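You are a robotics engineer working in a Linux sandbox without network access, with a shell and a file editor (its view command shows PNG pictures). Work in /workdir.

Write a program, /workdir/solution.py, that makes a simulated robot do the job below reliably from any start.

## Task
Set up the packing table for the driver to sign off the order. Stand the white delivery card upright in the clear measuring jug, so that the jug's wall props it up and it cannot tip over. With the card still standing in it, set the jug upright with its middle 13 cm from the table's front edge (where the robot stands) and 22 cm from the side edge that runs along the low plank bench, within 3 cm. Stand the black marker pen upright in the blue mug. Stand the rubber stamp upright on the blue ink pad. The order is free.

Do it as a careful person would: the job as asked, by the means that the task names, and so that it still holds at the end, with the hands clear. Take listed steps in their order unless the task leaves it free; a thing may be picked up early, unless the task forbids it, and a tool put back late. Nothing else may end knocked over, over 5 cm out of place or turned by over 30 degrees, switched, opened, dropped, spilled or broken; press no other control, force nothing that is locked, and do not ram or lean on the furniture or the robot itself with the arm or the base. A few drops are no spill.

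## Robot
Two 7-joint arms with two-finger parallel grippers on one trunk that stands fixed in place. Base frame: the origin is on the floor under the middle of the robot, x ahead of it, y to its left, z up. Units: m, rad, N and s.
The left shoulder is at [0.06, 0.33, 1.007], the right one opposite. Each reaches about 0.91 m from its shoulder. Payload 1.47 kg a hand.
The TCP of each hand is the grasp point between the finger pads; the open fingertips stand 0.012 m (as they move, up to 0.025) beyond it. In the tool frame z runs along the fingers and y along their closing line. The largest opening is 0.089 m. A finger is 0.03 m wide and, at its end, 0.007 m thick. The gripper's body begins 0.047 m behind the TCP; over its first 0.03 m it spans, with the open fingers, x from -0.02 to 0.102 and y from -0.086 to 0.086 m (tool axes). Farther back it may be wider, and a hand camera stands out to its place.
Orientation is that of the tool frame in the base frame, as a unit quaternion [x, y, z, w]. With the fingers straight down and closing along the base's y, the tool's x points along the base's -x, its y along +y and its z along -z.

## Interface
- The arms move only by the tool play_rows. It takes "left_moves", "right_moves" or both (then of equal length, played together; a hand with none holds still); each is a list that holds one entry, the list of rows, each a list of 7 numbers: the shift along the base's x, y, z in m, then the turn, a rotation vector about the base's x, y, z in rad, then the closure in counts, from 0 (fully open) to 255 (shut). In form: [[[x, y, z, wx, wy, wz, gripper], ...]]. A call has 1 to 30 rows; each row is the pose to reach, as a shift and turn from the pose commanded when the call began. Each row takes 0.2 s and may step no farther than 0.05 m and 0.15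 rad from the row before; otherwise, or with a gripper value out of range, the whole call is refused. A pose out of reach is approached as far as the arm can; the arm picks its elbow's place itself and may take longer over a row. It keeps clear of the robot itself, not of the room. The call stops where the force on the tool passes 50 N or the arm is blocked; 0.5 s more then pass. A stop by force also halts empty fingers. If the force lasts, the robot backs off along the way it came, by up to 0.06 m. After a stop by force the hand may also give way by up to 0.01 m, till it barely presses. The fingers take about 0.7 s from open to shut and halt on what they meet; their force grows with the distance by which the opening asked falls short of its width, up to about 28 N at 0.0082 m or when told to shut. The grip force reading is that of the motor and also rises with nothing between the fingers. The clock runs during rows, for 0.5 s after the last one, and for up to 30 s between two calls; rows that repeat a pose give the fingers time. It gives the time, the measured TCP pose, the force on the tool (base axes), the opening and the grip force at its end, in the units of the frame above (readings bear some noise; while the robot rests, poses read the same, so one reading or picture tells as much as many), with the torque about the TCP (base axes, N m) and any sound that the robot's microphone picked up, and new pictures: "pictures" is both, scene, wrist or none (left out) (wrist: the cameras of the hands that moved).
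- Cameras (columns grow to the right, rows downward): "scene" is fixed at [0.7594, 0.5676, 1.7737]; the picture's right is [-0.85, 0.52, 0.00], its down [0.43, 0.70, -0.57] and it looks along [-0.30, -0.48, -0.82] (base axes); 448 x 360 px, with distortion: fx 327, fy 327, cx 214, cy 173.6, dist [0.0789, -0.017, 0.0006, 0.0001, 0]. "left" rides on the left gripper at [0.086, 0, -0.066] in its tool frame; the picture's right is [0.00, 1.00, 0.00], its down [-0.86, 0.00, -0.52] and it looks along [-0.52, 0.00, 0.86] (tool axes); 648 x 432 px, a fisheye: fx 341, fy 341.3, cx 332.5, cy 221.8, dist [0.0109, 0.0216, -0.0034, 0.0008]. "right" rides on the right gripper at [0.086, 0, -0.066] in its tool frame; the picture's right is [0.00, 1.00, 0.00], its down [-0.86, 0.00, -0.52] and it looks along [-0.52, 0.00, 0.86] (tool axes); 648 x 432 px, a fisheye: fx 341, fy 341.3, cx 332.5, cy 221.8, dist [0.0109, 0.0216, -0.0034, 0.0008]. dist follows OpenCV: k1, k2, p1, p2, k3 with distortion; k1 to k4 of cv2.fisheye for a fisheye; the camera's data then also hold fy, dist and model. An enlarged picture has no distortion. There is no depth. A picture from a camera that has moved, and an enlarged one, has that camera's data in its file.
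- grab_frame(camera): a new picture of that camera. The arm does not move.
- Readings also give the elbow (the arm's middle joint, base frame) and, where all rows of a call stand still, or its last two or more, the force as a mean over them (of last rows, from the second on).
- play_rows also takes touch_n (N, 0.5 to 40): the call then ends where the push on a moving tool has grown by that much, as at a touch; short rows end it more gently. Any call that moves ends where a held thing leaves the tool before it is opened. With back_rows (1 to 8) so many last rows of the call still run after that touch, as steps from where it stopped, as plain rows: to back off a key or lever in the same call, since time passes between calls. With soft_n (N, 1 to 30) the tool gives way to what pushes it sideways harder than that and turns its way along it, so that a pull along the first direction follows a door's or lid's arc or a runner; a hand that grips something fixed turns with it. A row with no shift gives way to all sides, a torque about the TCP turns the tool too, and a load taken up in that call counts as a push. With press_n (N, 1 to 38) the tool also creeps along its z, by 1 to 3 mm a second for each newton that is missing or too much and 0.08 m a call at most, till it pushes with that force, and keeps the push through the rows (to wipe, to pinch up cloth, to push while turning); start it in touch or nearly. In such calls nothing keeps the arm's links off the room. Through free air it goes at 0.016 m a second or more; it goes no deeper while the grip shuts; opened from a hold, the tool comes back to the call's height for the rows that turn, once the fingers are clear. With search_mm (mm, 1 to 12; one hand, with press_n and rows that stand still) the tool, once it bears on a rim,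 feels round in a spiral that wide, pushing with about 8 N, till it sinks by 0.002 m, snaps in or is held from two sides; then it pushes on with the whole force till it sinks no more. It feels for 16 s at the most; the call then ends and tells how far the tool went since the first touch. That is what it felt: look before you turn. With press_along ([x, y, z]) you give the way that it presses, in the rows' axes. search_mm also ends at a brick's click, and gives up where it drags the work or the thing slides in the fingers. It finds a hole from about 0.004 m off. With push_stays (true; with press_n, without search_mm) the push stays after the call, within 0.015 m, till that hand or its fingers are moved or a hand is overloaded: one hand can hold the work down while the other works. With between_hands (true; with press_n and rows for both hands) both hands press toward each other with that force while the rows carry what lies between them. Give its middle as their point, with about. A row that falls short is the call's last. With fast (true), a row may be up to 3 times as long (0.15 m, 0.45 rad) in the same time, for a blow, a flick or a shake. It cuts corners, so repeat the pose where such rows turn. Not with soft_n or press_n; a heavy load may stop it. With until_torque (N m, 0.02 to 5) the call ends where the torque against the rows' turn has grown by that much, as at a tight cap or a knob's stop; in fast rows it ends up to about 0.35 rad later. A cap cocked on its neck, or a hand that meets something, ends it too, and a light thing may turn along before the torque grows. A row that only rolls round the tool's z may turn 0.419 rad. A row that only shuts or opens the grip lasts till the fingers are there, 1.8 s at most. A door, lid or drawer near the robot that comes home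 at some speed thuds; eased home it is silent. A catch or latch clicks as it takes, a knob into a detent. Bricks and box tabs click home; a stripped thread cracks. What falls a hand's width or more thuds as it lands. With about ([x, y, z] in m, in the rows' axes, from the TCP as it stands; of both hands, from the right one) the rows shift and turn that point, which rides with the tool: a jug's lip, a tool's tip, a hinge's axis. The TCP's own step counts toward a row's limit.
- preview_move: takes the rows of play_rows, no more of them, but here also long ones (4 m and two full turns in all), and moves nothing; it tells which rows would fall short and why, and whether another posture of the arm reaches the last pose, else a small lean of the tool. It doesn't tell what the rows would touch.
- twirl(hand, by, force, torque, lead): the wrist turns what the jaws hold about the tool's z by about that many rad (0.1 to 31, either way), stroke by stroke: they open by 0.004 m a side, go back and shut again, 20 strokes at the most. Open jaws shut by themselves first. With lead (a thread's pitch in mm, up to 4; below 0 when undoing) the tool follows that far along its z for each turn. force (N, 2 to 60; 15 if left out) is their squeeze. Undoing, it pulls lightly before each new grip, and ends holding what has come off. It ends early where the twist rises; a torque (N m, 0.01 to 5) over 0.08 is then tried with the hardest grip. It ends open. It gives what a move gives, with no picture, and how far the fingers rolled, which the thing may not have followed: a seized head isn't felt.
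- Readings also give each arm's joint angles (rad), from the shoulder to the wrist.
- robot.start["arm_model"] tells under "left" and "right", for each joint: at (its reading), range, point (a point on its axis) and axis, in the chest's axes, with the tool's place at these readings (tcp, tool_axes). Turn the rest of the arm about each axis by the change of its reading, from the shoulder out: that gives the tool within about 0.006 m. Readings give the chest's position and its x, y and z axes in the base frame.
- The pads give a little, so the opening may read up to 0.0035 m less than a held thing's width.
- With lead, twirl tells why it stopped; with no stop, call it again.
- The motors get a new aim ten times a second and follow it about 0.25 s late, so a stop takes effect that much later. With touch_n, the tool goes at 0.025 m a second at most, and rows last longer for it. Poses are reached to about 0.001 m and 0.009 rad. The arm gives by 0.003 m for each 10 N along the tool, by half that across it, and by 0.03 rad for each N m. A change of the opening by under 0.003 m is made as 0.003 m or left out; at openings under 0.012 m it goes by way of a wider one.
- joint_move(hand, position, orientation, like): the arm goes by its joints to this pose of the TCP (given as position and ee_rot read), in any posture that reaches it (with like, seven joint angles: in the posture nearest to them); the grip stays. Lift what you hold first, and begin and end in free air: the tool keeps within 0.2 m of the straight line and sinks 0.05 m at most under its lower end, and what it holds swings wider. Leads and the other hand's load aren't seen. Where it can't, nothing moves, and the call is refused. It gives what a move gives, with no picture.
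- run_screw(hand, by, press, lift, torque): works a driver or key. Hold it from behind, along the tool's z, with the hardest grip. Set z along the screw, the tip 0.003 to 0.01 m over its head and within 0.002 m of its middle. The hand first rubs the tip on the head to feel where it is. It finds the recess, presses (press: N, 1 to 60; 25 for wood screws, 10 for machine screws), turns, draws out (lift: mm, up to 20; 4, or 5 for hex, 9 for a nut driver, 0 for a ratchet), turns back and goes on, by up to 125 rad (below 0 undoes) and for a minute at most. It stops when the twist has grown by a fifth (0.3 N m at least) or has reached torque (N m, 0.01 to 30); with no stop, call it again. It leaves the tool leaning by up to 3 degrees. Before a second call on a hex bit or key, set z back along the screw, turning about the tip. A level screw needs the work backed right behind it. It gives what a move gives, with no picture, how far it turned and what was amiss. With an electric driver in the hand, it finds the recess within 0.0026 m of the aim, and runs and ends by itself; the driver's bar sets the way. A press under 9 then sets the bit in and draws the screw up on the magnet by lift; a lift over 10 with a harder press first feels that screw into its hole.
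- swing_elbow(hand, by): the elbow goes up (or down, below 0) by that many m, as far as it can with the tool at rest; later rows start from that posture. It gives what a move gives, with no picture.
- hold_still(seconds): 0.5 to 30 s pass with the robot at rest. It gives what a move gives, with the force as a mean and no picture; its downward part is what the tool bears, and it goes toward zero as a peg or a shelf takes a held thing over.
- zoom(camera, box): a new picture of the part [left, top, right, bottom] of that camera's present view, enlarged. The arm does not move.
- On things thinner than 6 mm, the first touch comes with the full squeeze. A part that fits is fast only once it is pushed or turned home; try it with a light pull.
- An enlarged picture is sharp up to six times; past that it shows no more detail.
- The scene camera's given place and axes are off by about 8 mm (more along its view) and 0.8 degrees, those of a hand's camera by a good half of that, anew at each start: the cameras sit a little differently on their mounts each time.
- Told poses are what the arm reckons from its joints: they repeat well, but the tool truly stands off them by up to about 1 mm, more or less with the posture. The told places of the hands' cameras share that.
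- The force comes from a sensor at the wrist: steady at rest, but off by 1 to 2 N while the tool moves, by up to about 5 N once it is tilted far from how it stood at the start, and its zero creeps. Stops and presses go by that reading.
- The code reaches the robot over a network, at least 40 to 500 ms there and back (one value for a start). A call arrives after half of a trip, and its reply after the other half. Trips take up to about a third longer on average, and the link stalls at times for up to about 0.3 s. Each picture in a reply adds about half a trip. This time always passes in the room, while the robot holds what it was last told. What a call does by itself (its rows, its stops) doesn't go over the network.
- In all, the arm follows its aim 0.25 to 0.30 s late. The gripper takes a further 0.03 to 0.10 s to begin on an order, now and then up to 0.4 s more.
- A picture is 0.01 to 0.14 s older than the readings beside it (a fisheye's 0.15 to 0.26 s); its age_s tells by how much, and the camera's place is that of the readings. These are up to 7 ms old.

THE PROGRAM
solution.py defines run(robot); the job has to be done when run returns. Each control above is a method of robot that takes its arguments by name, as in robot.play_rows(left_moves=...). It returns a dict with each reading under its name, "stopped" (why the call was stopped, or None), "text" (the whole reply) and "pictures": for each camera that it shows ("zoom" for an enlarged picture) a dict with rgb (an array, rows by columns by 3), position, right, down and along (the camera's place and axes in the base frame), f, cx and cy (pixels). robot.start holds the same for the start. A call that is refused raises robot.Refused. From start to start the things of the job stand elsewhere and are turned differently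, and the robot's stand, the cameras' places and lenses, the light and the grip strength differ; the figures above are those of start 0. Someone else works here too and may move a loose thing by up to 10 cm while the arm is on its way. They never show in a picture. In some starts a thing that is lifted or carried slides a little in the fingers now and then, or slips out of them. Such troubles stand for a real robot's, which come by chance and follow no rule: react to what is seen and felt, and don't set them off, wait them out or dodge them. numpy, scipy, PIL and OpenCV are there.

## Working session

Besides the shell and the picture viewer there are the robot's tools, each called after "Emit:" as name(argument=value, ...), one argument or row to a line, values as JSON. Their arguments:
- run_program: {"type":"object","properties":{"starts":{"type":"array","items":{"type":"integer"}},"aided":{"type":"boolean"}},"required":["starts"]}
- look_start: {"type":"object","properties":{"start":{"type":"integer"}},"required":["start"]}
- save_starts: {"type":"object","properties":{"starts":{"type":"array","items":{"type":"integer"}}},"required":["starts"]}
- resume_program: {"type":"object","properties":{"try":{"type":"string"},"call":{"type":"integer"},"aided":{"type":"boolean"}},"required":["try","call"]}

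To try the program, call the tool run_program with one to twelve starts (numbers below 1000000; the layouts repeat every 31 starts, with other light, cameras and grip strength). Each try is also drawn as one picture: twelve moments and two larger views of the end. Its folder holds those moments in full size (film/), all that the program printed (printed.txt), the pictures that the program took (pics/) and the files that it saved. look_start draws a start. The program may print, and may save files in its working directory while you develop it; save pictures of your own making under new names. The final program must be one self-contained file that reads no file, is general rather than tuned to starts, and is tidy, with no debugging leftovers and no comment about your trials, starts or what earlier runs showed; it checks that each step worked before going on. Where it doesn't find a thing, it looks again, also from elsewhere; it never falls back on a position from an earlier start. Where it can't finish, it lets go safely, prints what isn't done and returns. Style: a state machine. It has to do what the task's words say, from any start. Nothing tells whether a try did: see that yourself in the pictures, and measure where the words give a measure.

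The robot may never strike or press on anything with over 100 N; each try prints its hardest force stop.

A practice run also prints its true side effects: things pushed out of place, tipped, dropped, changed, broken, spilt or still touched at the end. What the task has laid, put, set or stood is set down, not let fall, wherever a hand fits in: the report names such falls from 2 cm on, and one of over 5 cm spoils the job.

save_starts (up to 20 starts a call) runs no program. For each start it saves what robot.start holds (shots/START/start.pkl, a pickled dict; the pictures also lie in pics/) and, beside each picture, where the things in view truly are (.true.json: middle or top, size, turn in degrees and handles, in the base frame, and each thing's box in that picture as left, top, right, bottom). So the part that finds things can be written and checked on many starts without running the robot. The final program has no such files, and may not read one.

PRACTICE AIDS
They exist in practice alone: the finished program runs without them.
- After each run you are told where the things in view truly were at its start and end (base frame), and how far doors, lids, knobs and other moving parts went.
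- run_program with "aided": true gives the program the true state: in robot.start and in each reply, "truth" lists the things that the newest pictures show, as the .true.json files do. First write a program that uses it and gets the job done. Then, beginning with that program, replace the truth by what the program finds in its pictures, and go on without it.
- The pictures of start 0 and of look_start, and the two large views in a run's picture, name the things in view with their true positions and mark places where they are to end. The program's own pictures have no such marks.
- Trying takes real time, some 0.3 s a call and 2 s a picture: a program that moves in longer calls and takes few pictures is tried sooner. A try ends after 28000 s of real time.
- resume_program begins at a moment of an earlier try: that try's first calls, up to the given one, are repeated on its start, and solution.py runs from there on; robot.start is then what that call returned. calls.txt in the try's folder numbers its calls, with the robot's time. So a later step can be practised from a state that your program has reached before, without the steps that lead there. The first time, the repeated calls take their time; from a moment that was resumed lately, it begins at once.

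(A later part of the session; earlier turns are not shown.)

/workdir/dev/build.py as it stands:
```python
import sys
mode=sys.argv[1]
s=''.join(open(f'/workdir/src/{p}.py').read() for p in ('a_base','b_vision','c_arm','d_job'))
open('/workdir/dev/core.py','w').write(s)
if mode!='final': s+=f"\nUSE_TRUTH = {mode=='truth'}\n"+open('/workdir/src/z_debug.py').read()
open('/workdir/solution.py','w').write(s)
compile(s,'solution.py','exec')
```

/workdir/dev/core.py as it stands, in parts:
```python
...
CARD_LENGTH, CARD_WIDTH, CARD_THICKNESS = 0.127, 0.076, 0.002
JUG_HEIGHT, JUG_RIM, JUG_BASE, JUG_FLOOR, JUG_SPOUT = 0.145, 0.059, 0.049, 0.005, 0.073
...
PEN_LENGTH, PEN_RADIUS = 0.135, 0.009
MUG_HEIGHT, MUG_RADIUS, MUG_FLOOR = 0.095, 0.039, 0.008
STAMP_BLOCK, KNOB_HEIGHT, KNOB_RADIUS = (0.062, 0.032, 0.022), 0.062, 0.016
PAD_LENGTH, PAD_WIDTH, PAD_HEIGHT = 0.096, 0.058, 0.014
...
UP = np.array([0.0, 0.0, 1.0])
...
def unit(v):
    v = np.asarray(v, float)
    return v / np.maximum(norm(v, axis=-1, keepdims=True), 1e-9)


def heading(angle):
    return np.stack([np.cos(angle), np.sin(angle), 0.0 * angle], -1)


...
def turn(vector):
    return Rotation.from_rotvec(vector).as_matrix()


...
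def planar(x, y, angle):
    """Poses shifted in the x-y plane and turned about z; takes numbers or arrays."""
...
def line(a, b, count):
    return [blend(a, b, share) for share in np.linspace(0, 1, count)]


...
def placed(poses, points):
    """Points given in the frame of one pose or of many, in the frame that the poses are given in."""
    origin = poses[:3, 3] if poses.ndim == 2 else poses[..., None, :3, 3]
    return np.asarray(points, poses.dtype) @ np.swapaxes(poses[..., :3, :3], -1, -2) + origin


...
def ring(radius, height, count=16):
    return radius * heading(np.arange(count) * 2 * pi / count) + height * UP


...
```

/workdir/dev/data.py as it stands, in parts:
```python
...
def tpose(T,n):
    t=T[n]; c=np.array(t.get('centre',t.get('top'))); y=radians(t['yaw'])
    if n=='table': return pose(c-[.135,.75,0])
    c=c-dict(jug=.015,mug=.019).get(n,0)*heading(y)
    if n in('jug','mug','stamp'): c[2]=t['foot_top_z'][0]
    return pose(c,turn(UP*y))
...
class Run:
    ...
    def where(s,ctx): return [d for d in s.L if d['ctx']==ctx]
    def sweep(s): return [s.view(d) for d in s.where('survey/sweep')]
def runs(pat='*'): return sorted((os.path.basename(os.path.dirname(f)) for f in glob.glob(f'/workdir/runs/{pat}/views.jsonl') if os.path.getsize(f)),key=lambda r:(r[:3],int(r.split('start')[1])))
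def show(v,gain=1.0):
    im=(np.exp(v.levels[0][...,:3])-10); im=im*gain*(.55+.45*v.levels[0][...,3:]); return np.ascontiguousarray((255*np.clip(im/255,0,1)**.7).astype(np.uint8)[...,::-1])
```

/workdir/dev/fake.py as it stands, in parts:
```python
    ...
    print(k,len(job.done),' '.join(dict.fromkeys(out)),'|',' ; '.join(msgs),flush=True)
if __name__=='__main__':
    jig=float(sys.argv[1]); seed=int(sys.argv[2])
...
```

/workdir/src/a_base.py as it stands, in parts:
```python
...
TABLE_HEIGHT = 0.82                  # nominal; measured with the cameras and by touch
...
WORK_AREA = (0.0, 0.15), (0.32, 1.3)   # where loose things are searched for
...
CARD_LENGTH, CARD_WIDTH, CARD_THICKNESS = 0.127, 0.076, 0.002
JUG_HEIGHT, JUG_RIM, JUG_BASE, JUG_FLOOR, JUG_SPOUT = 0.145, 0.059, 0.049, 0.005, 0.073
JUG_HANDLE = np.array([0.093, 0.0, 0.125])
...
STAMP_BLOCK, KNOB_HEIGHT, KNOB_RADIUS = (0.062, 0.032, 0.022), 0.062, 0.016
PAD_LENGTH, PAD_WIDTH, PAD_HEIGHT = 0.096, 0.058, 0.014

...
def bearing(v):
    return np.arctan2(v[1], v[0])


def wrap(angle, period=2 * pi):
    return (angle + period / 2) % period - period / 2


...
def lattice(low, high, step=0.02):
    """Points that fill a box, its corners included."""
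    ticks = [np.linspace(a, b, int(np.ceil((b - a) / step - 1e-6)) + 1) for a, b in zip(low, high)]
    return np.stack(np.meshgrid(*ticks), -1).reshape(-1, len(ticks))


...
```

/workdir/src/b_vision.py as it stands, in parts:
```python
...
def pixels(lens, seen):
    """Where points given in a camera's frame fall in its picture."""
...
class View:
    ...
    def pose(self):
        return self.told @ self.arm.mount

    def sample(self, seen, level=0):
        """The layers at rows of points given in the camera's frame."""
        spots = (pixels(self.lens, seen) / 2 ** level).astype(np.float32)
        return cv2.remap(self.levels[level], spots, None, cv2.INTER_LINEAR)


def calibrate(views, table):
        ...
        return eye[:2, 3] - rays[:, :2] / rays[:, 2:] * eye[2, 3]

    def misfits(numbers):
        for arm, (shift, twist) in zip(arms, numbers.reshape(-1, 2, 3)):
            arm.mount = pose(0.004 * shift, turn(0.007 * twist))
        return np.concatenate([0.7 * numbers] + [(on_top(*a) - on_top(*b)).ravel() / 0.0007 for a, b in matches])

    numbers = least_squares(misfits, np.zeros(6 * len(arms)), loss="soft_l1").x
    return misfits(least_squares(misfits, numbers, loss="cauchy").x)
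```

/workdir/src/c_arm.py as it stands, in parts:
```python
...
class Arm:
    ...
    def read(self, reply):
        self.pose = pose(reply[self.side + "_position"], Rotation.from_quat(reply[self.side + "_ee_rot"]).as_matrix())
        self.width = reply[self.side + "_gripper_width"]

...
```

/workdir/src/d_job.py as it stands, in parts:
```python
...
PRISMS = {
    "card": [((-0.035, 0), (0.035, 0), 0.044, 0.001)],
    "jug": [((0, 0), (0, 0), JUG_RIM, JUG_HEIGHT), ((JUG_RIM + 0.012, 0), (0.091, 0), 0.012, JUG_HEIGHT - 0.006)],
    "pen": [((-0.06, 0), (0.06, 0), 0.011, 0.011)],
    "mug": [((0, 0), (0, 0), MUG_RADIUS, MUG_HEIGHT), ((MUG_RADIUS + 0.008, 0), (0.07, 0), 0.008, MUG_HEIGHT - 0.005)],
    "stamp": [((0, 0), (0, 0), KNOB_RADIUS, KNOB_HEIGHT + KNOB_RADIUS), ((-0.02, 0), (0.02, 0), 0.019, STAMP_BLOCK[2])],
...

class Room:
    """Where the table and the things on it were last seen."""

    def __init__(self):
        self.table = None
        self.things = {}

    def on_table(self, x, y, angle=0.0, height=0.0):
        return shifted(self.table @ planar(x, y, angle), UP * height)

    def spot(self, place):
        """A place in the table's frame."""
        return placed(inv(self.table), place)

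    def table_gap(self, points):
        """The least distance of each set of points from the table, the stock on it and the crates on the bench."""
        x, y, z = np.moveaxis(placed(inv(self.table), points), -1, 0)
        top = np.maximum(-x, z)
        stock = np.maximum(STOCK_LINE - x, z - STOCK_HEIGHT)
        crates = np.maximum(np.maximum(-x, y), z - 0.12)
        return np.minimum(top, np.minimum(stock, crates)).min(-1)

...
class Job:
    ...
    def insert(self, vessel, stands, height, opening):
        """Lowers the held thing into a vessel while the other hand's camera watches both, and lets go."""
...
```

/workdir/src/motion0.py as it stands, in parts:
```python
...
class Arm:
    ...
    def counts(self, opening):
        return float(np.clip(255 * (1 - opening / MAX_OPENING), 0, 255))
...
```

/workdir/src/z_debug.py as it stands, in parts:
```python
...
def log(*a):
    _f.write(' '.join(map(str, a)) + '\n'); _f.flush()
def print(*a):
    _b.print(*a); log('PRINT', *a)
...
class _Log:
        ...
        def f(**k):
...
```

```bash
cd /workdir && cat >> src/b_vision.py <<'E'


# ---------------------------------------------------------------------------------------------------- outlines

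EDGE = np.dtype([("point", "f4", 3), ("along", "f4", 3), ("outward", "f4", 3), ("radius", "f4"), ("corner", "f4"),
                 ("tint", "f4", 3), ("profile", "f4", 3)])
STEP, STRIPE = (1, 0, -1), (-0.5, 1, -0.5)      # weights of the colours just inside an edge, on it and just outside
# How a colour differs from what lies around it, as weights of the logarithms of red, green and blue.
PALE, WHITE, BLACK, BLUE = (0, 0, 3), (1, 1, 1), (-4, 0, 0), (-2, 0, 2)
WOOD, GLASS, HAZE, TABLE = (5, 0, -1), (-4, 0, 14), (-10, 0, 14), (8, -4, -2)


def edge(start, end, tint, count, outward=None, radius=0.0, corner=0.0, profile=STEP):
    """Samples of a straight edge, with the thing to its left as seen from above unless outward says otherwise.

    With a radius it is one side of a cylinder or ball round that line. The edge of a box (corner 0.7) shows only
    where it is part of the silhouette.
    """
    span = np.subtract(end, start)
    outward = unit(np.cross(span, UP) * (not radius) if outward is None else outward)
    return np.array([(start + span * (i + 0.5) / count, unit(span), outward, radius, corner, tint, profile)
                     for i in range(count)], EDGE)


def path(corners, tint, count=1, **options):
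    return np.concatenate([edge(a, b, tint, count, **options) for a, b in zip(corners, corners[1:])])


def rectangle(length, width, height, tint, count):
    corners = np.array([[1, 1, 1], [-1, 1, 1], [-1, -1, 1], [1, -1, 1], [1, 1, 1]]) * [length / 2, width / 2, height]
    return path(corners, tint, count)


def circle(radius, height, tint, count, **options):
    corners = ring(radius / np.cos(pi / count), height, count)
    return path([*corners, corners[0]], tint, **options)


def rod(start, end, radius, tint, count):
    return np.concatenate([edge(a, b, tint, count, radius=radius) for a, b in ((start, end), (end, start))])


def ball(centre, radius, tint):
    return np.concatenate([rod(centre - 1e-4 * way, centre + 1e-4 * way, radius, tint, 1)
                           for way in np.vstack([ring(1, 0, 8)[:4], ring(1, 1, 3)])])


def box(low, high, tint, counts):
    edges = []
    for axis, signs in product(range(3), product([1, -1], repeat=2)):
        outward = np.insert(signs, axis, 0)
        start, end = np.where(outward > 0, high, low), np.where(outward < 0, low, high)
        edges.append(edge(start, end, tint, counts[axis], outward, corner=0.707))
    return np.concatenate(edges)


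def jug_outline():
    angles = np.linspace(0, 2 * pi, 57)
    radii = np.interp(np.abs(angles - pi), radians([0, 7, 20, 33, 45]), JUG_LIP)
    side = [[0.063, -0.011, 0.136], [0.097, -0.011, 0.13], [0.097, 0.011, 0.13], [0.063, 0.011, 0.136]]
    return [path(radii[:, None] * heading(angles) + JUG_HEIGHT * UP, GLASS, profile=STRIPE),
            circle(0.041, 0.003, HAZE, 20), path(np.array(side), HAZE, 4)]


def pen_outline():
    tail, barrel, cap, tip = (np.array([x, 0, 0]) for x in (-PEN_LENGTH / 2, -0.059, 0.02, PEN_LENGTH / 2))
    across = np.array([0, 0.007, 0])
    return [rod(barrel, cap, PEN_RADIUS, PALE, 8), rod(cap, tip, PEN_RADIUS + 0.001, BLACK, 4),
            edge(cap - across, cap + across, WHITE, 5), edge(barrel + across, barrel - across, WHITE, 5),
            edge(tip - across, tip + across, BLACK, 2), edge(tail + across, tail - across, BLACK, 1)]


def mug_outline():
    grip = np.array([[0.047, 0, 0.081], [0.061, 0, 0.079], [0.072, 0, 0.062], [0.068, 0, 0.04], [0.05, 0, 0.025]])
    return [circle(MUG_RADIUS - 0.001, MUG_HEIGHT, WHITE, 24), rod(0.015 * UP, 0.085 * UP, MUG_RADIUS, BLUE, 3),
            *[rod(a, b, 0.006, BLUE, 2) for a, b in zip(grip, grip[1:])]]


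JUG_LIP = [0.072, 0.071, 0.065, 0.061, 0.059]
OUTLINES = {name: np.concatenate(parts) for name, parts in {
    "table": [path(np.array([[0, 1.1, 0], [0, 0.05, 0]]), TABLE, 50), edge((0.05, 0, 0), (0.4, 0, 0), TABLE, 25)],
    "card": [rectangle(CARD_LENGTH, CARD_WIDTH, 0.0005, PALE, 8)],
    "jug": jug_outline(),
    "pen": pen_outline(),
    "mug": mug_outline(),
    "stamp": [box((-0.031, -0.016, 0.004), (0.031, 0.016, 0.018), WOOD, (6, 5, 2)),
              ball(KNOB_HEIGHT * UP, KNOB_RADIUS, WOOD), rod(0.022 * UP, 0.038 * UP, 0.0065, WOOD, 2)],
    "pad": [rectangle(PAD_LENGTH, PAD_WIDTH, 0.0, BLUE, 7)],
}.items()}


def agreement(edges, views, poses, reach):
    """How well an outline at each of the poses agrees with the pictures, from -1 to 1. The colours are compared at
    the distance reach to either side of each edge."""
    total, shown, wanted = np.zeros((3, len(poses)))
    for view in views:
        local = (inv(view.pose) @ poses).astype(np.float32)
        centres = placed(local, [edges["point"].mean(0)])[:, 0]
        chosen = np.flatnonzero(centres[:, 2] > 0.5 * norm(centres, axis=1))
        for batch in np.array_split(chosen, len(chosen) // 2000 + 1) if len(chosen) else []:
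            axes, points = local[batch, :3, :3], placed(local[batch], edges["point"])
            sideways = np.cross(points @ axes, edges["along"])
            sideways /= np.sqrt(np.einsum("pek,pek->pe", sideways, sideways))[..., None] + 1e-9
            facing = np.einsum("pek,ek->pe", sideways, edges["outward"])
            sideways = np.where(facing[..., None] < 0, -sideways, sideways) @ axes.swapaxes(1, 2)
            span = reach * view.lens["f"] / np.median(points[..., ::5, 2].clip(0.03))
            level = int(np.clip(np.log2(span / 1.5), 0, 5))
            layers = np.array([view.sample(points + sideways * (edges["radius"][:, None] + side * reach), level)
                               for side in (-1, 0, 1)])
            contrast = np.einsum("spek,sek->pe", layers[..., :3], edges["profile"].T[..., None] * edges["tint"])
            showing = np.abs(facing) >= edges["corner"]
            weight = layers[..., 3].min(0) * showing
            total[batch] += (weight * np.tanh(contrast)).sum(1)
            shown[batch] += weight.sum(1)
            wanted[batch] = showing.sum(1)
    return total / np.maximum(shown, 0.6 * wanted + 1e-6)


def fit(name, views, guesses, reach, plane=np.eye(3), keep=12):
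    """The pose that agrees best with the pictures, and its agreement. It is sought from guesses, one of which has
    to be right to within the reach, by shifting and turning them in a plane (the x-y plane of the given axes)."""
    edges = OUTLINES[name]
    middle = edges["point"].mean(0)
    extent = norm(edges["point"] - middle, axis=1).mean()
    poses = np.reshape(guesses, (-1, 4, 4))
    scores = agreement(edges[::1 + len(poses) // 3000 % 2], views, poses, reach)
    poses = poses[np.argsort(-scores)[:keep]]
    moves = np.array(list(product([0, -1, 1], repeat=3))).T
    for step in reach * 0.7 * 0.75 ** np.arange(np.log(0.0002 / reach) / np.log(0.75)):
        frames = np.array([pose(place, plane) for place in placed(poses, [middle])[:, 0]])[:, None]
        options = frames @ planar(*moves * [[step], [step], [step / extent]]) @ inv(frames) @ poses[:, None]
        scores = agreement(edges, views, options.reshape(-1, 4, 4), max(1.5 * step, 0.0012)).reshape(len(poses), -1)
        poses = options[np.arange(len(poses)), scores.argmax(1)]
    return poses[scores.max(1).argmax()], scores.max()
E
python3 dev/build.py truth
cat >> dev/data.py <<'E'
def draw(im,v,name,P,col=(0,255,0),k=1.0,o=(0,0)):
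    E=C.OUTLINES[name]; L=inv(v.pose)@P; pts=placed(L,E['point']); s=unit(np.cross(pts@L[:3,:3],E['along'])); f=(s*E['outward']).sum(1); s=np.where(f[:,None]<0,-s,s)@L[:3,:3].T
    px=(pixels(v.lens,pts+s*E['radius'][:,None])+.5-o)*k-.5
    for p,ok in zip(px,np.abs(f)>=E['corner']):
        if ok and np.abs(p).max()<1e4: cv2.circle(im,tuple((p*16).astype(int)),20,col,-1,cv2.LINE_AA,4)
def crop(v,items,size=440,gain=1.3,margin=25):
    n,P=items[0][:2]; px=pixels(v.lens,placed(inv(v.pose)@P,C.OUTLINES[n]['point'])); H,W=v.levels[0].shape[:2]
    px=np.clip(px,0,[W,H]); r=C.OUTLINES[n]['radius'].max()*v.lens['f']/norm(v.pose[:3,3]-P[:3,3])
    c=(px.min(0)+px.max(0))/2; h=np.ptp(px,axis=0).max()/2+margin+r*.7; o=np.round(c-h); k=size/(2*h)
    im=cv2.warpAffine(show(v,gain),np.array([[k,0,(.5-o[0])*k-.5],[0,k,(.5-o[1])*k-.5]]),(size,size),flags=cv2.INTER_CUBIC)
    for it in items: draw(im,v,it[0],it[1],it[2] if len(it)>2 else (0,255,0),k,o)
    return im
def sheet(ims,cols,out='/workdir/view/a.png'):
    ims=list(ims)+[ims[0]*0]*(-len(ims)%cols)
    cv2.imwrite(out,np.vstack([np.hstack(ims[i:i+cols]) for i in range(0,len(ims),cols)]))
E
cat > dev/t_ov.py <<'E'
import sys; sys.path.insert(0,'/workdir/dev')
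from data import *
R=Run('009_start9'); ims=[]
def add(ctx,i,n,P=None):
    d=R.where(ctx)[i]; v=R.view(d); ims.append(crop(v,[(n,tpose(d['truth'],n) if P is None else P(d))]))
add('slide_card/locate',0,'card'); add('pick_jug/locate',0,'jug'); add('stand_card/insert/watch',0,'jug'); add('pick_jug/take/confirm',0,'jug')
add('pick_stamp/locate',0,'pad'); add('pick_stamp/locate',1,'stamp'); add('pick_stamp/take/confirm',0,'stamp')
add('pick_stamp/locate',4,'stamp',lambda d:pose([.575,.59,.836],turn(UP*radians(123))@turn([pi/2,0,0]))@pose([0,0,-.039]))
add('pick_pen/locate',0,'mug'); add('stand_pen/insert/watch',0,'mug'); add('pick_pen/locate',1,'pen'); add('pick_pen/take/confirm',0,'pen')
sheet(ims,4)
E
python3 dev/t_ov.py
```

```text
(no output)
```

View /workdir/view/a.png

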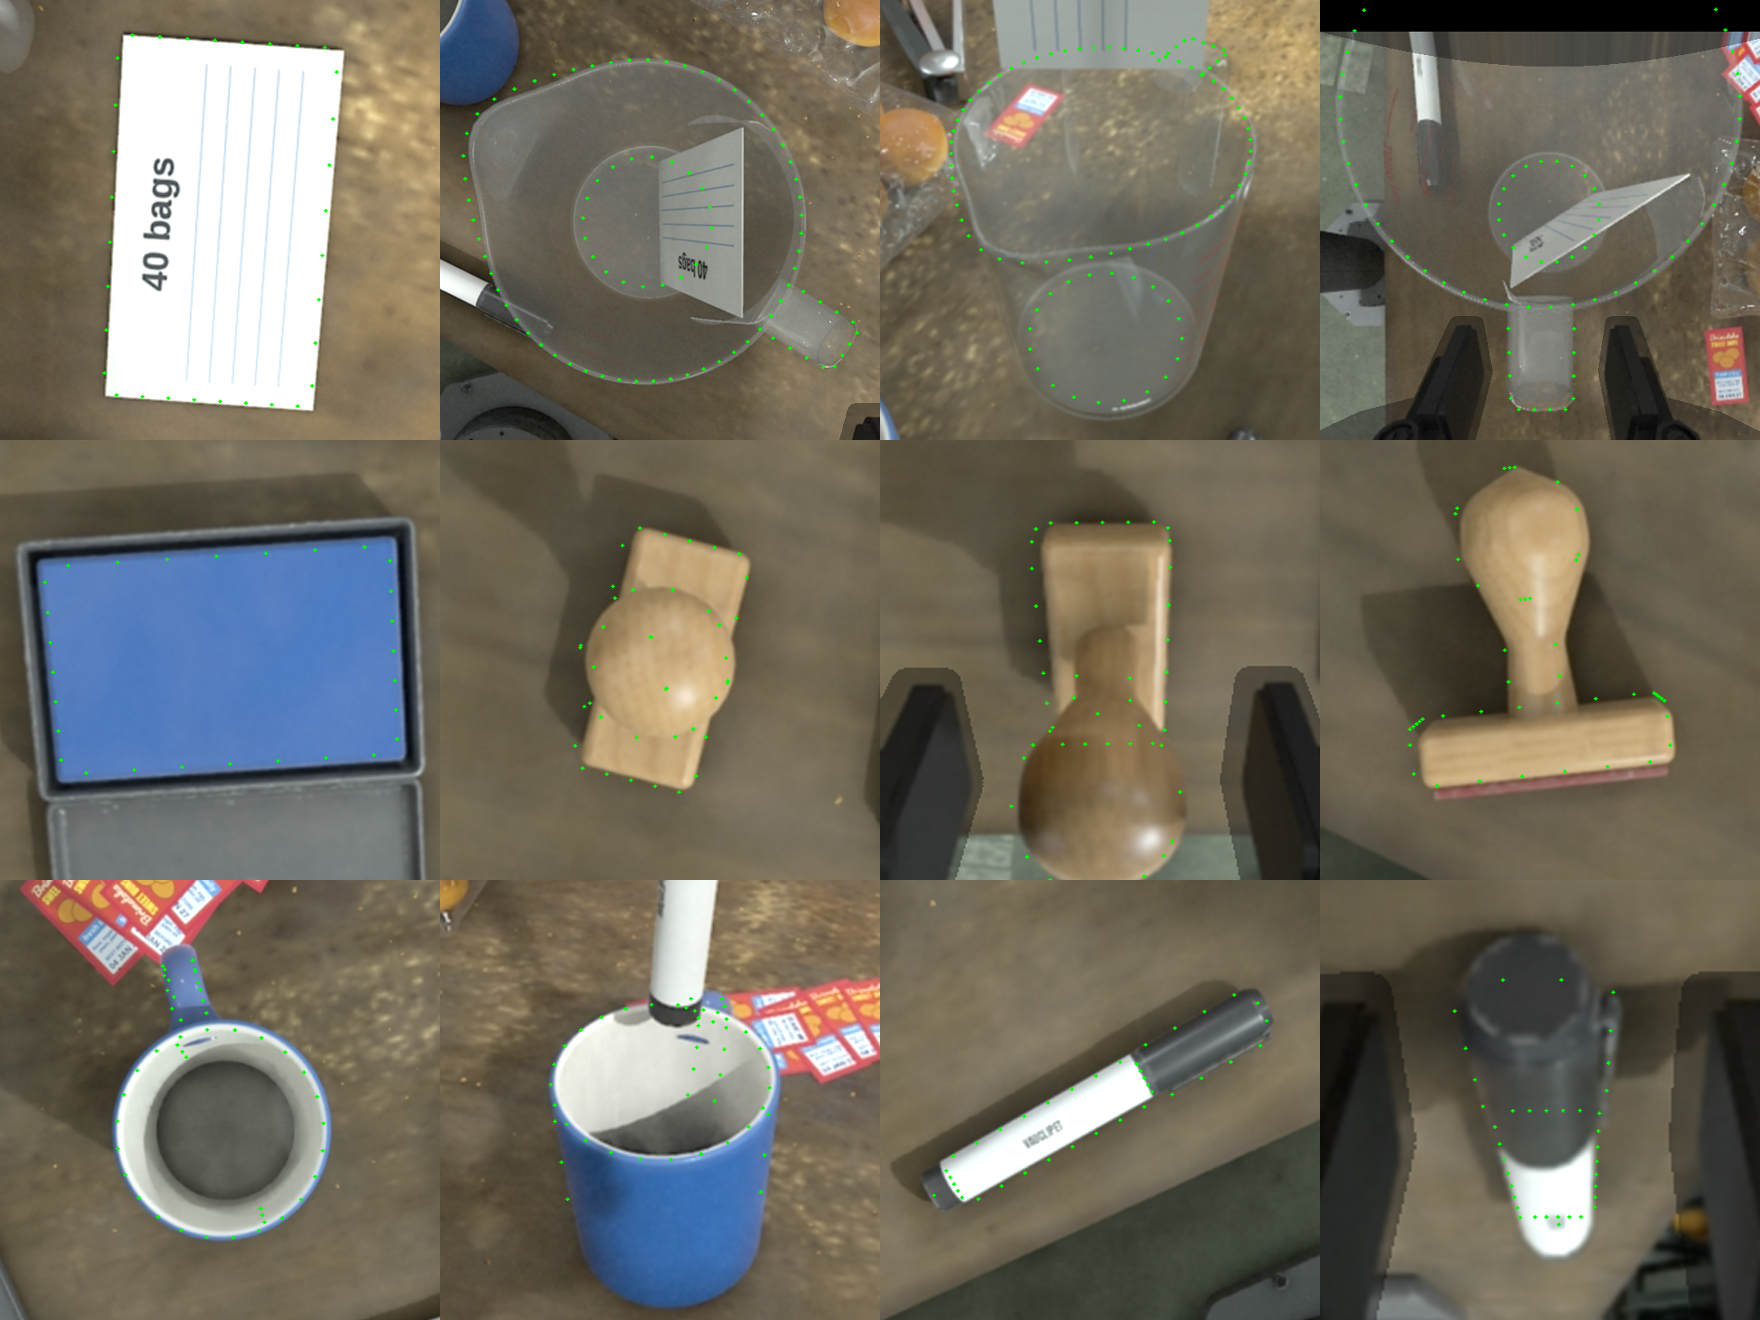

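```bash
cd /workdir && python3 - <<'E'
p='/workdir/src/b_vision.py'; s=open(p).read()
i=s.index("# ---------------------------------------------------------------------------------------------------- outlines")
s=s[:i]+'''# ---------------------------------------------------------------------------------------------------- outlines

EDGE = np.dtype([("point", "f4", 3), ("along", "f4", 3), ("outward", "f4", 3), ("face", "f4", 3), ("radius", "f4"),
                 ("corner", "f4"), ("tint", "f4", 3), ("profile", "f4", 3)])
STEP, STRIPE = (1, 0, -1), (-0.5, 1, -0.5)      # weights of the colours just inside an edge, on it and just outside
# How a colour differs from what lies around it, as weights of the logarithms of red, green and blue.
PALE, WHITE, BLACK, BLUE = (0, 0, 3), (1, 1, 0), (-4, 0, 0), (-2, 0, 2)
WOOD, GLASS, HAZE, TABLE = (5, 0, -1), (-4, 0, 14), (-10, 0, 14), (8, -4, -2)


def edge(start, end, tint, count, outward=None, face=(0, 0, 0), radius=0.0, corner=0.0, profile=STEP):
    """Samples of a straight edge, with the thing to its left as seen from above unless outward says otherwise.

    With a radius it is one side of a cylinder or ball round that line. An edge on a face shows only while the face
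    is turned to the camera, and that of a box (corner 0.7) only while it is part of the silhouette.
    """
    span = np.subtract(end, start)
    outward = unit(np.cross(span, UP) * (not radius) if outward is None else outward)
    return np.array([(start + span * (i + 0.5) / count, unit(span), outward, unit(face), radius, corner, tint, profile)
                     for i in range(count)], EDGE)


def path(corners, tint, count=1, **options):
    return np.concatenate([edge(a, b, tint, count, **options) for a, b in zip(corners, corners[1:])])


def rectangle(centre, length, width, tint, count):
    corners = np.array([[1, 1, 0], [-1, 1, 0], [-1, -1, 0], [1, -1, 0], [1, 1, 0]]) * [length / 2, width / 2, 0]
    return path(corners + centre, tint, count)


def circle(radius, height, tint, count):
    corners = ring(radius / np.cos(pi / count), height, count)
    return path([*corners, corners[0]], tint)


def band(x, radius, tint, outward):
    """A change of colour round a cylinder that lies along the x axis."""
    corners = ring(radius, x, 14)[:, ::-1]
    return np.concatenate([edge(a, b, tint, 1, (outward, 0, 0), (a + b) * [0, 1, 1])
                           for a, b in zip(corners, np.roll(corners, 1, 0))])


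def rod(start, end, radius, tint, count):
    return np.concatenate([edge(a, b, tint, count, radius=radius) for a, b in ((start, end), (end, start))])


def ball(centre, radius, tint):
    return np.concatenate([rod(centre - 1e-4 * way, centre + 1e-4 * way, radius, tint, 1)
                           for way in np.vstack([ring(1, 0, 8)[:4], ring(1, 1, 4)])])


def box(low, high, tint, counts):
    edges = []
    for axis, signs in product(range(3), product([1, -1], repeat=2)):
        outward = np.insert(signs, axis, 0)
        start, end = np.where(outward > 0, high, low), np.where(outward < 0, low, high)
        edges.append(edge(start, end, tint, counts[axis], outward, corner=0.707))
    return np.concatenate(edges)


def jug_outline():
    angles = np.linspace(0, 2 * pi, 57)
    radii = np.interp(np.abs(angles - pi), radians([0, 7, 19, 32]), [0.0715, 0.07, 0.062, JUG_RIM])
    handle = np.array([[0.063, -0.011, 0.136], [0.097, -0.011, 0.13], [0.097, 0.011, 0.13], [0.063, 0.011, 0.136]])
    return [path(radii[:, None] * heading(angles) + JUG_HEIGHT * UP, GLASS, profile=STRIPE),
            circle(JUG_BASE - 0.002, JUG_FLOOR, HAZE, 24), path(handle, HAZE, 4)]


def pen_outline():
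    barrel, cap, tip = np.outer([-0.059, 0.02, PEN_LENGTH / 2], [1, 0, 0])
    return [rod(barrel, cap, PEN_RADIUS - 0.0005, PALE, 7), rod(cap, tip, PEN_RADIUS, BLACK, 4),
            band(cap[0], PEN_RADIUS, WHITE, 1), band(barrel[0], PEN_RADIUS, WHITE, -1)]


def mug_outline():
    handle = np.array([[0.047, 0, 0.081], [0.061, 0, 0.079], [0.072, 0, 0.062], [0.068, 0, 0.04]])
    return [circle(MUG_RADIUS - 0.002, MUG_HEIGHT, WHITE, 24), rod(0.015 * UP, 0.085 * UP, MUG_RADIUS, BLUE, 3),
            *[rod(a, b, 0.006, BLUE, 2) for a, b in zip(handle, handle[1:])]]


OUTLINES = {name: np.concatenate(parts) for name, parts in {
    "table": [edge((0, 1.1, 0), (0, 0.05, 0), TABLE, 50), edge((0.05, 0, 0), (0.4, 0, 0), TABLE, 25)],
    "card": [rectangle(0, CARD_LENGTH, CARD_WIDTH, PALE, 8)],
    "jug": jug_outline(),
    "pen": pen_outline(),
    "mug": mug_outline(),
    "stamp": [box((-0.0305, -0.015, 0.004), (0.0305, 0.015, 0.017), WOOD, (6, 4, 2)),
              ball(KNOB_HEIGHT * UP, KNOB_RADIUS - 0.0005, WOOD), rod(0.024 * UP, 0.036 * UP, 0.007, WOOD, 2)],
    "pad": [rectangle(0, PAD_LENGTH, PAD_WIDTH, BLUE, 7), rectangle((0, 0.072, -0.006), 0.108, 0.07, PALE, 3)],
}.items()}


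def agreement(edges, views, poses, reach):
    """How well an outline at each of the poses agrees with the pictures, from -1 to 1. The colours are compared at
    the distance reach to either side of each edge."""
    total, shown, wanted = np.zeros((3, len(poses)))
    for view in views:
        local = (inv(view.pose) @ poses).astype(np.float32)
        centres = placed(local, [edges["point"].mean(0)])[:, 0]
        chosen = np.flatnonzero(centres[:, 2] > 0.5 * norm(centres, axis=1))
        for batch in (chosen[i:i + 500] for i in range(0, len(chosen), 500)):
            axes, points = local[batch, :3, :3], placed(local[batch], edges["point"])
            rays = points @ axes
            sideways = np.cross(rays, edges["along"])
            sideways /= np.sqrt(np.einsum("pek,pek->pe", sideways, sideways))[..., None] + 1e-9
            facing = np.einsum("pek,ek->pe", sideways, edges["outward"])
            showing = (np.abs(facing) >= edges["corner"]) & (np.einsum("pek,ek->pe", rays, edges["face"]) <= 0)
            sideways = np.where(facing[..., None] < 0, -sideways, sideways) @ axes.swapaxes(1, 2)
            span = reach * view.lens["f"] / np.median(points[..., ::5, 2].clip(0.03))
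            level = int(np.clip(np.log2(span / 1.5), 0, 5))
            layers = np.array([view.sample(points + sideways * (edges["radius"][:, None] + side * reach), level)
                               for side in (-1, 0, 1)])
            contrast = np.einsum("spek,sek->pe", layers[..., :3], edges["profile"].T[..., None] * edges["tint"])
            weight = layers[..., 3].min(0) * showing
            total[batch] += (weight * np.tanh(contrast)).sum(1)
            shown[batch] += weight.sum(1)
            wanted[batch] = showing.sum(1)
    return total / np.maximum(shown, 0.6 * wanted + 1e-6)


def fit(name, views, guesses, reach, planes=(np.eye(3),), keep=40):
    """The pose that agrees best with the pictures, and its agreement.

    One guess has to be right to within the reach; the guesses may come in rows of which only the best one counts.
    They are shifted and turned in the x-y plane of each of the given sets of axes, in ever smaller steps.
    """
    edges = OUTLINES[name]
    middle = edges["point"].mean(0)
    extent = norm(edges["point"] - middle, axis=1).mean()
    moves = np.array(list(product([0, -1, 1], repeat=3))).T

    def best(options, reach, count):
        scores = agreement(edges, views, options.reshape(-1, 4, 4), reach).reshape(options.shape[:2])
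        rows = np.argsort(-scores.max(1))[:count]
        return options[rows, scores.argmax(1)[rows]], scores.max()

    poses, score = best(np.reshape(guesses, (len(guesses), -1, 4, 4)), reach, keep)
    for step, plane in product(reach * 0.7 * 0.75 ** np.arange(np.log(0.0002 / reach) / np.log(0.75)), planes):
        frames = np.array([pose(place, plane) for place in placed(poses, [middle])[:, 0]])[:, None]
        options = frames @ planar(*moves * [[step], [step], [step / extent]]) @ inv(frames) @ poses[:, None]
        poses, score = best(options, max(1.5 * step, 0.0012), 1 + int(0.75 * len(poses)))
    return poses[0], score
'''
s=s.replace("    return misfits(least_squares(misfits, numbers, loss=\"cauchy\").x)","    return misfits(least_squares(misfits, numbers, loss=\"cauchy\").x)")
open(p,'w').write(s)
p='/workdir/src/a_base.py'; s=open(p).read()
s=s.replace("PAD_LENGTH, PAD_WIDTH, PAD_HEIGHT = 0.096, 0.058, 0.014","PAD_LENGTH, PAD_WIDTH, PAD_HEIGHT = 0.099, 0.061, 0.014")
s=s.replace("JUG_HEIGHT, JUG_RIM, JUG_BASE, JUG_FLOOR, JUG_SPOUT = 0.145, 0.059, 0.049, 0.005, 0.073","JUG_HEIGHT, JUG_RIM, JUG_BASE, JUG_FLOOR = 0.145, 0.0585, 0.049, 0.005")
open(p,'w').write(s)
p='/workdir/src/d_job.py'; s=open(p).read()
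s=s.replace('''

class Room:''','''
# How each thing is searched for: the reach of the search, the turns to try and the least agreement of a find.
SEARCHES = {
    "card": (0.012, range(0, 180, 15), 0.7),
    "jug": (0.005, [0], 0.25),
    "pen": (0.008, range(0, 360, 20), 0.6),
    "mug": (0.007, [0], 0.5),
    "stamp": (0.007, range(0, 360, 30), 0.4),
    "pad": (0.012, range(0, 180, 20), 0.55),
}
# The ways in which each thing can rest on the table; a fallen stamp lies on a side or on an end of its block.
RESTS = {
    "card": [pose(UP * CARD_THICKNESS / 2)],
    "jug": [pose()],
    "pen": [pose(UP * PEN_RADIUS)],
    "mug": [pose()],
    "stamp": [pose(), pose([0, 0.039, 0.016], turn([pi / 2, 0, 0])), pose([-0.03, 0, 0.034], turn([0, 1.87, 0]))],
    "pad": [pose(UP * PAD_HEIGHT)],
}


class Room:''',1)
s=s.replace('''    def table_gap(self, points):''','''    def find_table(self, views):
        """Fits the front edge and the edge along the bench."""
        if self.table is None:
            x, y = lattice([0.3, -0.85], [0.75, -0.35], 0.02).T[..., None]
            guesses = pose(UP * TABLE_HEIGHT) @ planar(x, y, np.linspace(-0.15, 0.15, 9))
        else:
            guesses = self.table @ planar(*lattice([-0.03, -0.03], [0.03, 0.03], 0.01).T, 0)
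        self.table, score = fit("table", views, guesses, 0.012)
        return score

    def find(self, name, views, centre=None, radius=0.13):
        """Searches round a place, or all over the work area, for a thing that rests on the table."""
        reach, turns, least = SEARCHES[name]
        area = WORK_AREA if centre is None else self.spot(centre)[:2] + [[-radius], [radius]]
        x, y = lattice(*area, 1.6 * reach).T[..., None]
        finds = [fit(name, views, self.table @ planar(x, y, radians(turns)) @ rest, reach) for rest in RESTS[name]]
        found = max(finds, key=lambda find: find[1])[0]
        origin = pose(found[:3, 3])
        found, score = fit(name, views, origin @ planar(0, 0, radians(range(0, 360, 6))) @ inv(origin) @ found, 0.003)
        return found, score

    def table_gap(self, points):''',1)
open(p,'w').write(s)
E
python3 dev/build.py truth
cat > dev/t_find.py <<'E'
import sys,time; sys.path.insert(0,'/workdir/dev')
from data import *
def err(n,P,T):
    per=pi if n in('card','stamp') else 2*pi
    return '%5.1f %5.1f %4.0f'%(*(1e3*(P[:2,3]-T[:2,3])),np.degrees(wrap(bearing(P[:3,0])-bearing(T[:3,0]),per)))
if __name__=='__main__':
  for r in runs(sys.argv[1] if len(sys.argv)>1 else '*'):
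    R=Run(r); room=Room(); M={k:a.mount for k,a in R.arms.items()}
    for a in R.arms.values(): a.mount=np.eye(4)
    t=time.time(); s=room.find_table(R.start()); print(r,'table0',err('table',room.table,R.table),'%.2f %.1fs'%(s,time.time()-t),end=' | ')
    for k,a in R.arms.items(): a.mount=M[k]
    V=R.sweep(); s=room.find_table(V); print('table',err('table',room.table,R.table),'%.2f'%s); o=''
    for n in PRISMS:
        t=time.time(); P,s=room.find(n,V); o+=' %s %s s%.2f %.0fs|'%(n,err(n,P,tpose(R.L[0]['truth'],n)),s,time.time()-t)
    print('  ',o,flush=True)
E
export OMP_NUM_THREADS=1; time python3 dev/t_find.py
```

```text
008_start2 table0  -6.4  15.4   -0 0.36 0.4s | table   1.3  10.0    0 0.63
    card  -0.5  -1.5   -0 s0.90 1s| jug  -0.0  -1.1   -1 s0.59 1s| pen   1.4  -0.4    0 s0.76 2s| mug  -2.0  -4.7    5 s0.32 0s| stamp  -1.1  -0.1   -1 s0.66 6s| pad   2.9   0.8    0 s0.43 1s|
009_start7 table0  -2.0  26.5    0 0.38 0.3s | table   1.4   6.5    0 0.64
    card  -0.6  -1.3    0 s0.95 1s| jug  -0.7  -0.6    0 s0.68 1s| pen   0.7  -1.8   -0 s0.74 2s| mug  -0.1  -4.8    3 s0.37 1s| stamp  -0.7  -1.0    1 s0.61 7s| pad  -0.4   3.4    0 s0.50 1s|
009_start8 table0   5.7  12.1    0 0.32 0.4s | table   1.9   8.6    0 0.60
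    card  -0.5   1.2    0 s0.98 1s| jug  -0.7  -0.2    0 s0.73 1s| pen   1.7   0.4    0 s0.77 2s| mug  -0.4  -3.6    3 s0.38 0s| stamp  -0.5  -2.0    0 s0.60 7s| pad   1.2  -2.8   -0 s0.56 1s|
009_start9 table0   7.2   7.9    0 0.26 0.4s | table   2.0   6.3    0 0.61
    card   0.0  -0.9   -1 s0.96 1s| jug   0.1  -1.1    1 s0.66 1s| pen   1.4   0.5    0 s0.79 2s| mug   2.3  -4.8    4 s0.33 1s| stamp   0.6   0.5   -0 s0.71 7s| pad   3.0   3.4   -0 s0.53 1s|
009_start10 table0   1.9 -168.2    0 0.42 0.4s | table   1.6 -154.6    0 0.61
    card  -0.6  -0.0    0 s0.98 1s| jug  -0.5  -0.7   -0 s0.68 1s| pen  -2.2  -1.1   -0 s0.79 2s| mug -19.7 -395.3 -156 s0.25 0s| stamp  -1.4  -0.4    2 s0.67 7s| pad  -3.6   2.0    0 s0.50 1s|
009_start11 table0  -0.9  11.9   -0 0.40 0.4s | table   1.4   8.0    0 0.65
    card  -0.5   0.2   -0 s0.99 1s| jug  -0.9  -0.7   -0 s0.75 1s| pen  -1.6  -0.4   -0 s0.85 2s| mug  -3.3  -5.3 -160 s0.27 0s| stamp   0.1  -2.8   -1 s0.51 7s| pad   0.1  -3.0    0 s0.51 1s|
009_start12 table0   1.0  25.3    0 0.28 0.4s | table   2.1   6.0   -0 0.54
    card  -0.7  -0.5    0 s0.99 1s| jug  -0.1  -1.5   -0 s0.73 1s| pen   2.5  -0.0    0 s0.77 2s| mug   2.2  -4.1    3 s0.37 0s| stamp  -0.0  -1.0    1 s0.59 7s| pad   1.0   1.7    0 s0.47 1s|
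real	1m32.639s
user	1m31.937s
sys	0m0.359s
```

```bash
cd /workdir && cat > dev/t_ov.py <<'E'
import sys; sys.path.insert(0,'/workdir/dev')
from data import *
ims=[]
for r in ('009_start10','009_start11'):
    R=Run(r); V=R.sweep(); T=R.L[0]['truth']
    for n,i in (('mug',3),('mug',4),('pad',4),('mug',2)): ims.append(crop(V[i],[(n,tpose(T,n))]))
    for n in ('mug','pad'): print(n,[agreement(OUTLINES[n],[v],tpose(T,n)[None],.0012).round(2) for v in V])
tops=[]
for r in ('009_start10','008_start2'):
    R=Run(r); V=R.start()[1:]+R.sweep()[:2]
    x,y=np.meshgrid(np.arange(-.05,.39,.001),np.arange(-.22,.22,.001)); top=placed(R.table,np.dstack([x,y,0*x]))
    for v in V[:2]:
        L=v.sample(placed(inv(v.pose),top)); im=np.ascontiguousarray((255*np.clip((np.exp(L[...,:3])-10)/255*1.3,0,1)**.7).astype(np.uint8)[...,::-1])
        im[220,::6]=(0,255,0); im[::6,50]=(0,255,0); ims.append(im)
sheet(ims,4)
E
python3 dev/t_ov.py
```

```text
mug [array([0.]), array([0.31]), array([0.23]), array([0.23]), array([0.09]), array([0.13])]
pad [array([0.]), array([0.01]), array([0.]), array([0.28]), array([0.36]), array([0.36])]
mug [array([0.]), array([0.]), array([0.03]), array([0.11]), array([0.2]), array([0.39])]
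pad [array([0.]), array([0.]), array([0.]), array([0.09]), array([0.35]), array([0.42])]
```

View /workdir/view/a.png

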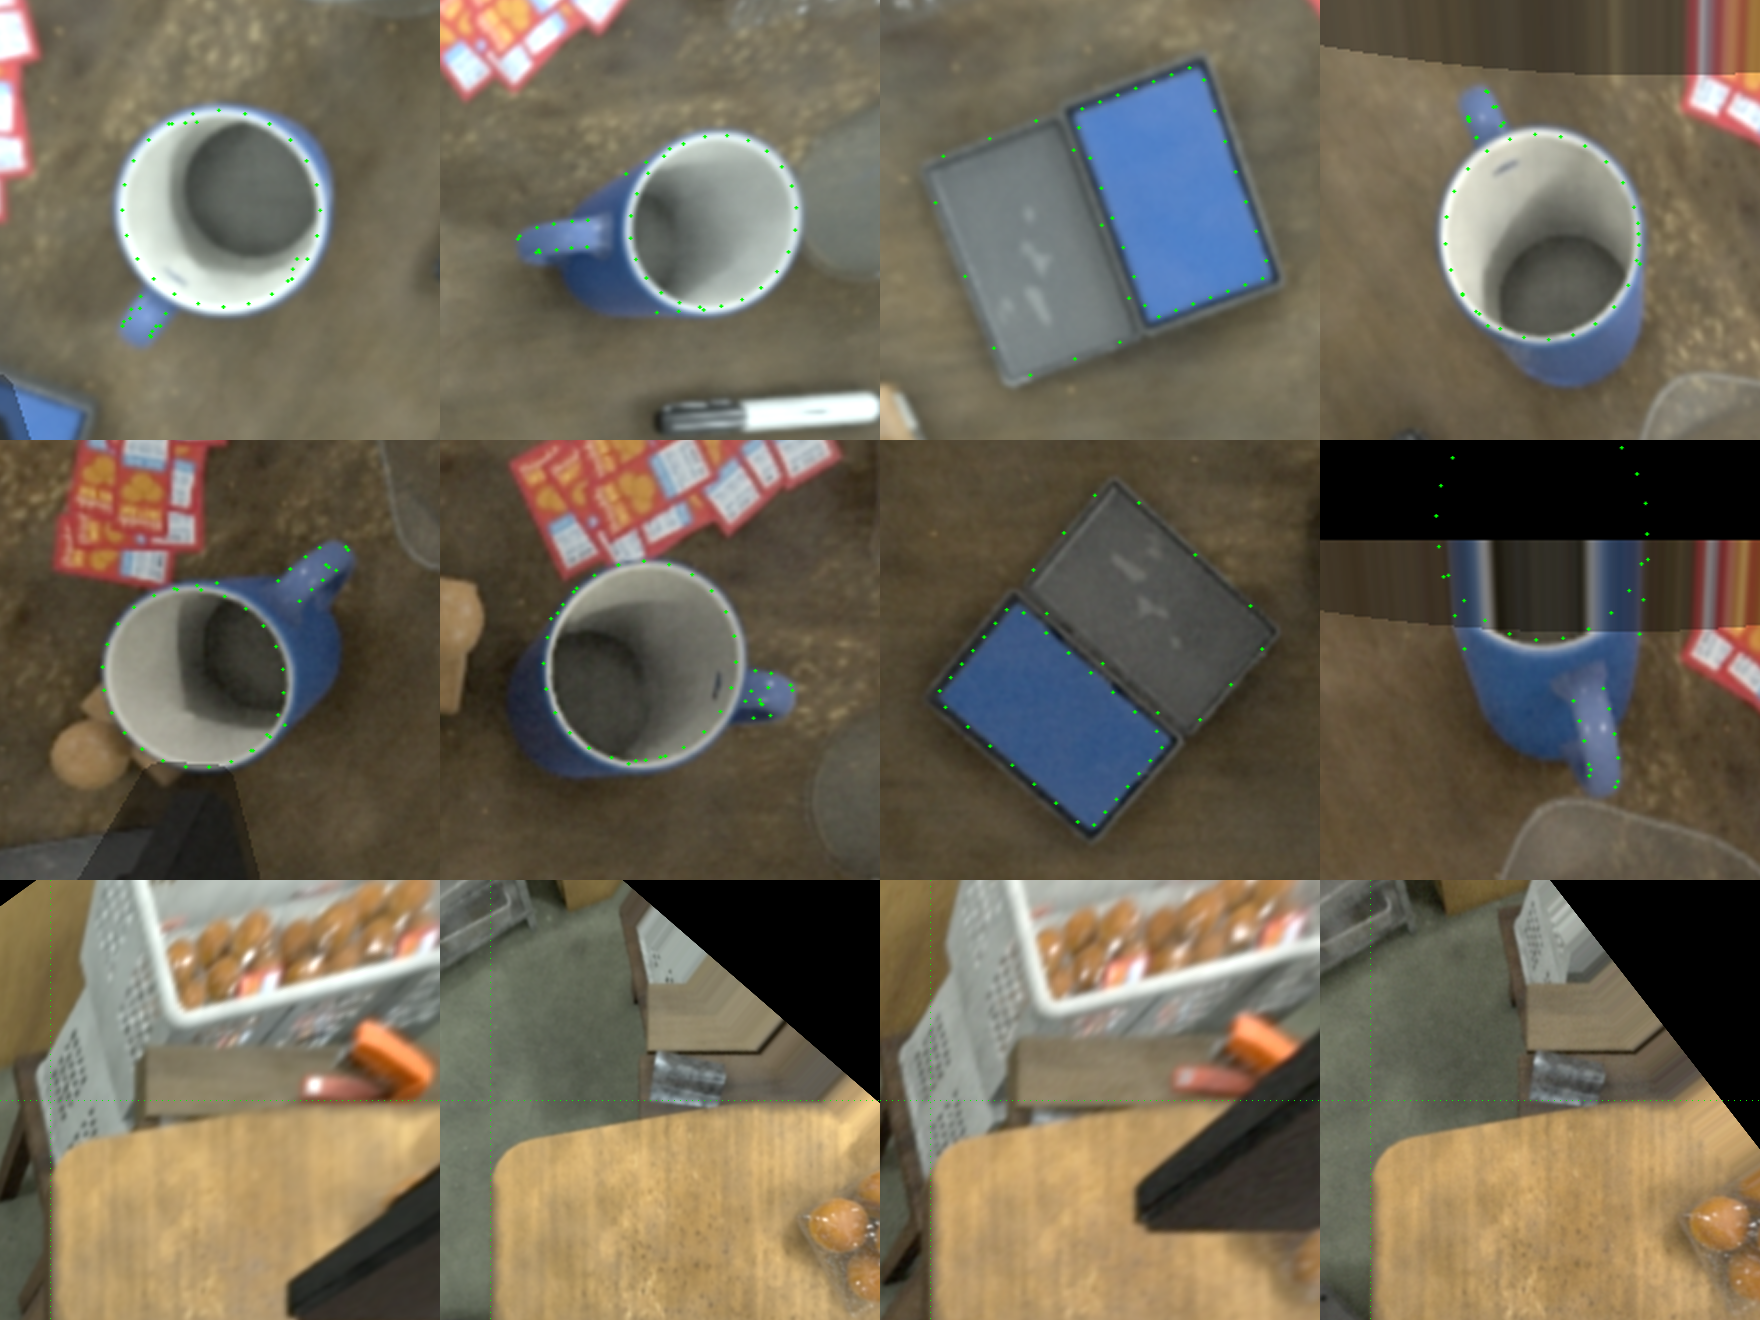

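```bash
cd /workdir && cat > dev/t_edge.py <<'E'
import sys; sys.path.insert(0,'/workdir/dev')
from data import *
for r in runs()[:4]:
    R=Run(r); V=R.sweep(); v=V[0]
    x,y=np.meshgrid(np.arange(-.03,.39,.001),np.arange(-.03,.12,.001)); L=v.sample(placed(inv(v.pose),placed(R.table,np.dstack([x,y,0*x]))))
    g=cv2.GaussianBlur(L[...,0].copy(),(0,0),1.2); d=np.gradient(g,axis=0); print(r,[(round(x[0,i]*1e3),round(y[d[:,i-2:i+3].mean(1).argmax(),0]*1e3)) for i in (36,40,50,60,70,90,130,160,190,230,270,300)])
    o=[]
    for yy,v in zip((.08,.15,.3,.45,.6,.75,.9,1.05,1.2),(0,0,1,1,2,3,4,5,5)):
        v=V[v]; x,y=np.meshgrid(np.arange(-.03,.03,.0005),yy+np.arange(-.02,.02,.001)); L=v.sample(placed(inv(v.pose),placed(R.table,np.dstack([x,y,0*x])))); o.append(round(x[0,np.gradient(cv2.GaussianBlur(L[...,0].copy(),(0,0),2).mean(0)).argmax()]*1e3,1))
    print('  front',*o)
E
python3 dev/t_edge.py
```

```text
008_start2 [(6, 60), (10, 56), (20, 46), (30, 40), (40, 37), (60, 33), (100, 26), (130, 20), (160, 15), (200, 9), (240, 2), (270, 1)]
  front 3.0 2.5 3.5 0.0 -28.0 0.0 0.5 0.0 0.0
009_start7 [(6, 60), (10, 56), (20, 47), (30, 41), (40, 38), (60, 34), (100, 27), (130, 22), (160, 16), (200, 10), (240, 4), (270, 2)]
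  front 3.5 3.0 4.0 0.0 -17.5 0.0 0.5 0.5 1.0
009_start8 [(6, 67), (10, 59), (20, 49), (30, 43), (40, 40), (60, 36), (100, 29), (130, 23), (160, 18), (200, 11), (240, 5), (270, 3)]
  front 4.0 4.0 3.5 0.5 1.0 0.5 0.0 0.5 0.5
009_start9 [(6, 61), (10, 56), (20, 47), (30, 41), (40, 37), (60, 34), (100, 26), (130, 21), (160, 16), (200, 9), (240, 2), (270, 1)]
  front 3.5 5.5 4.0 -26.5 -25.0 27.0 1.0 1.0 1.0
```

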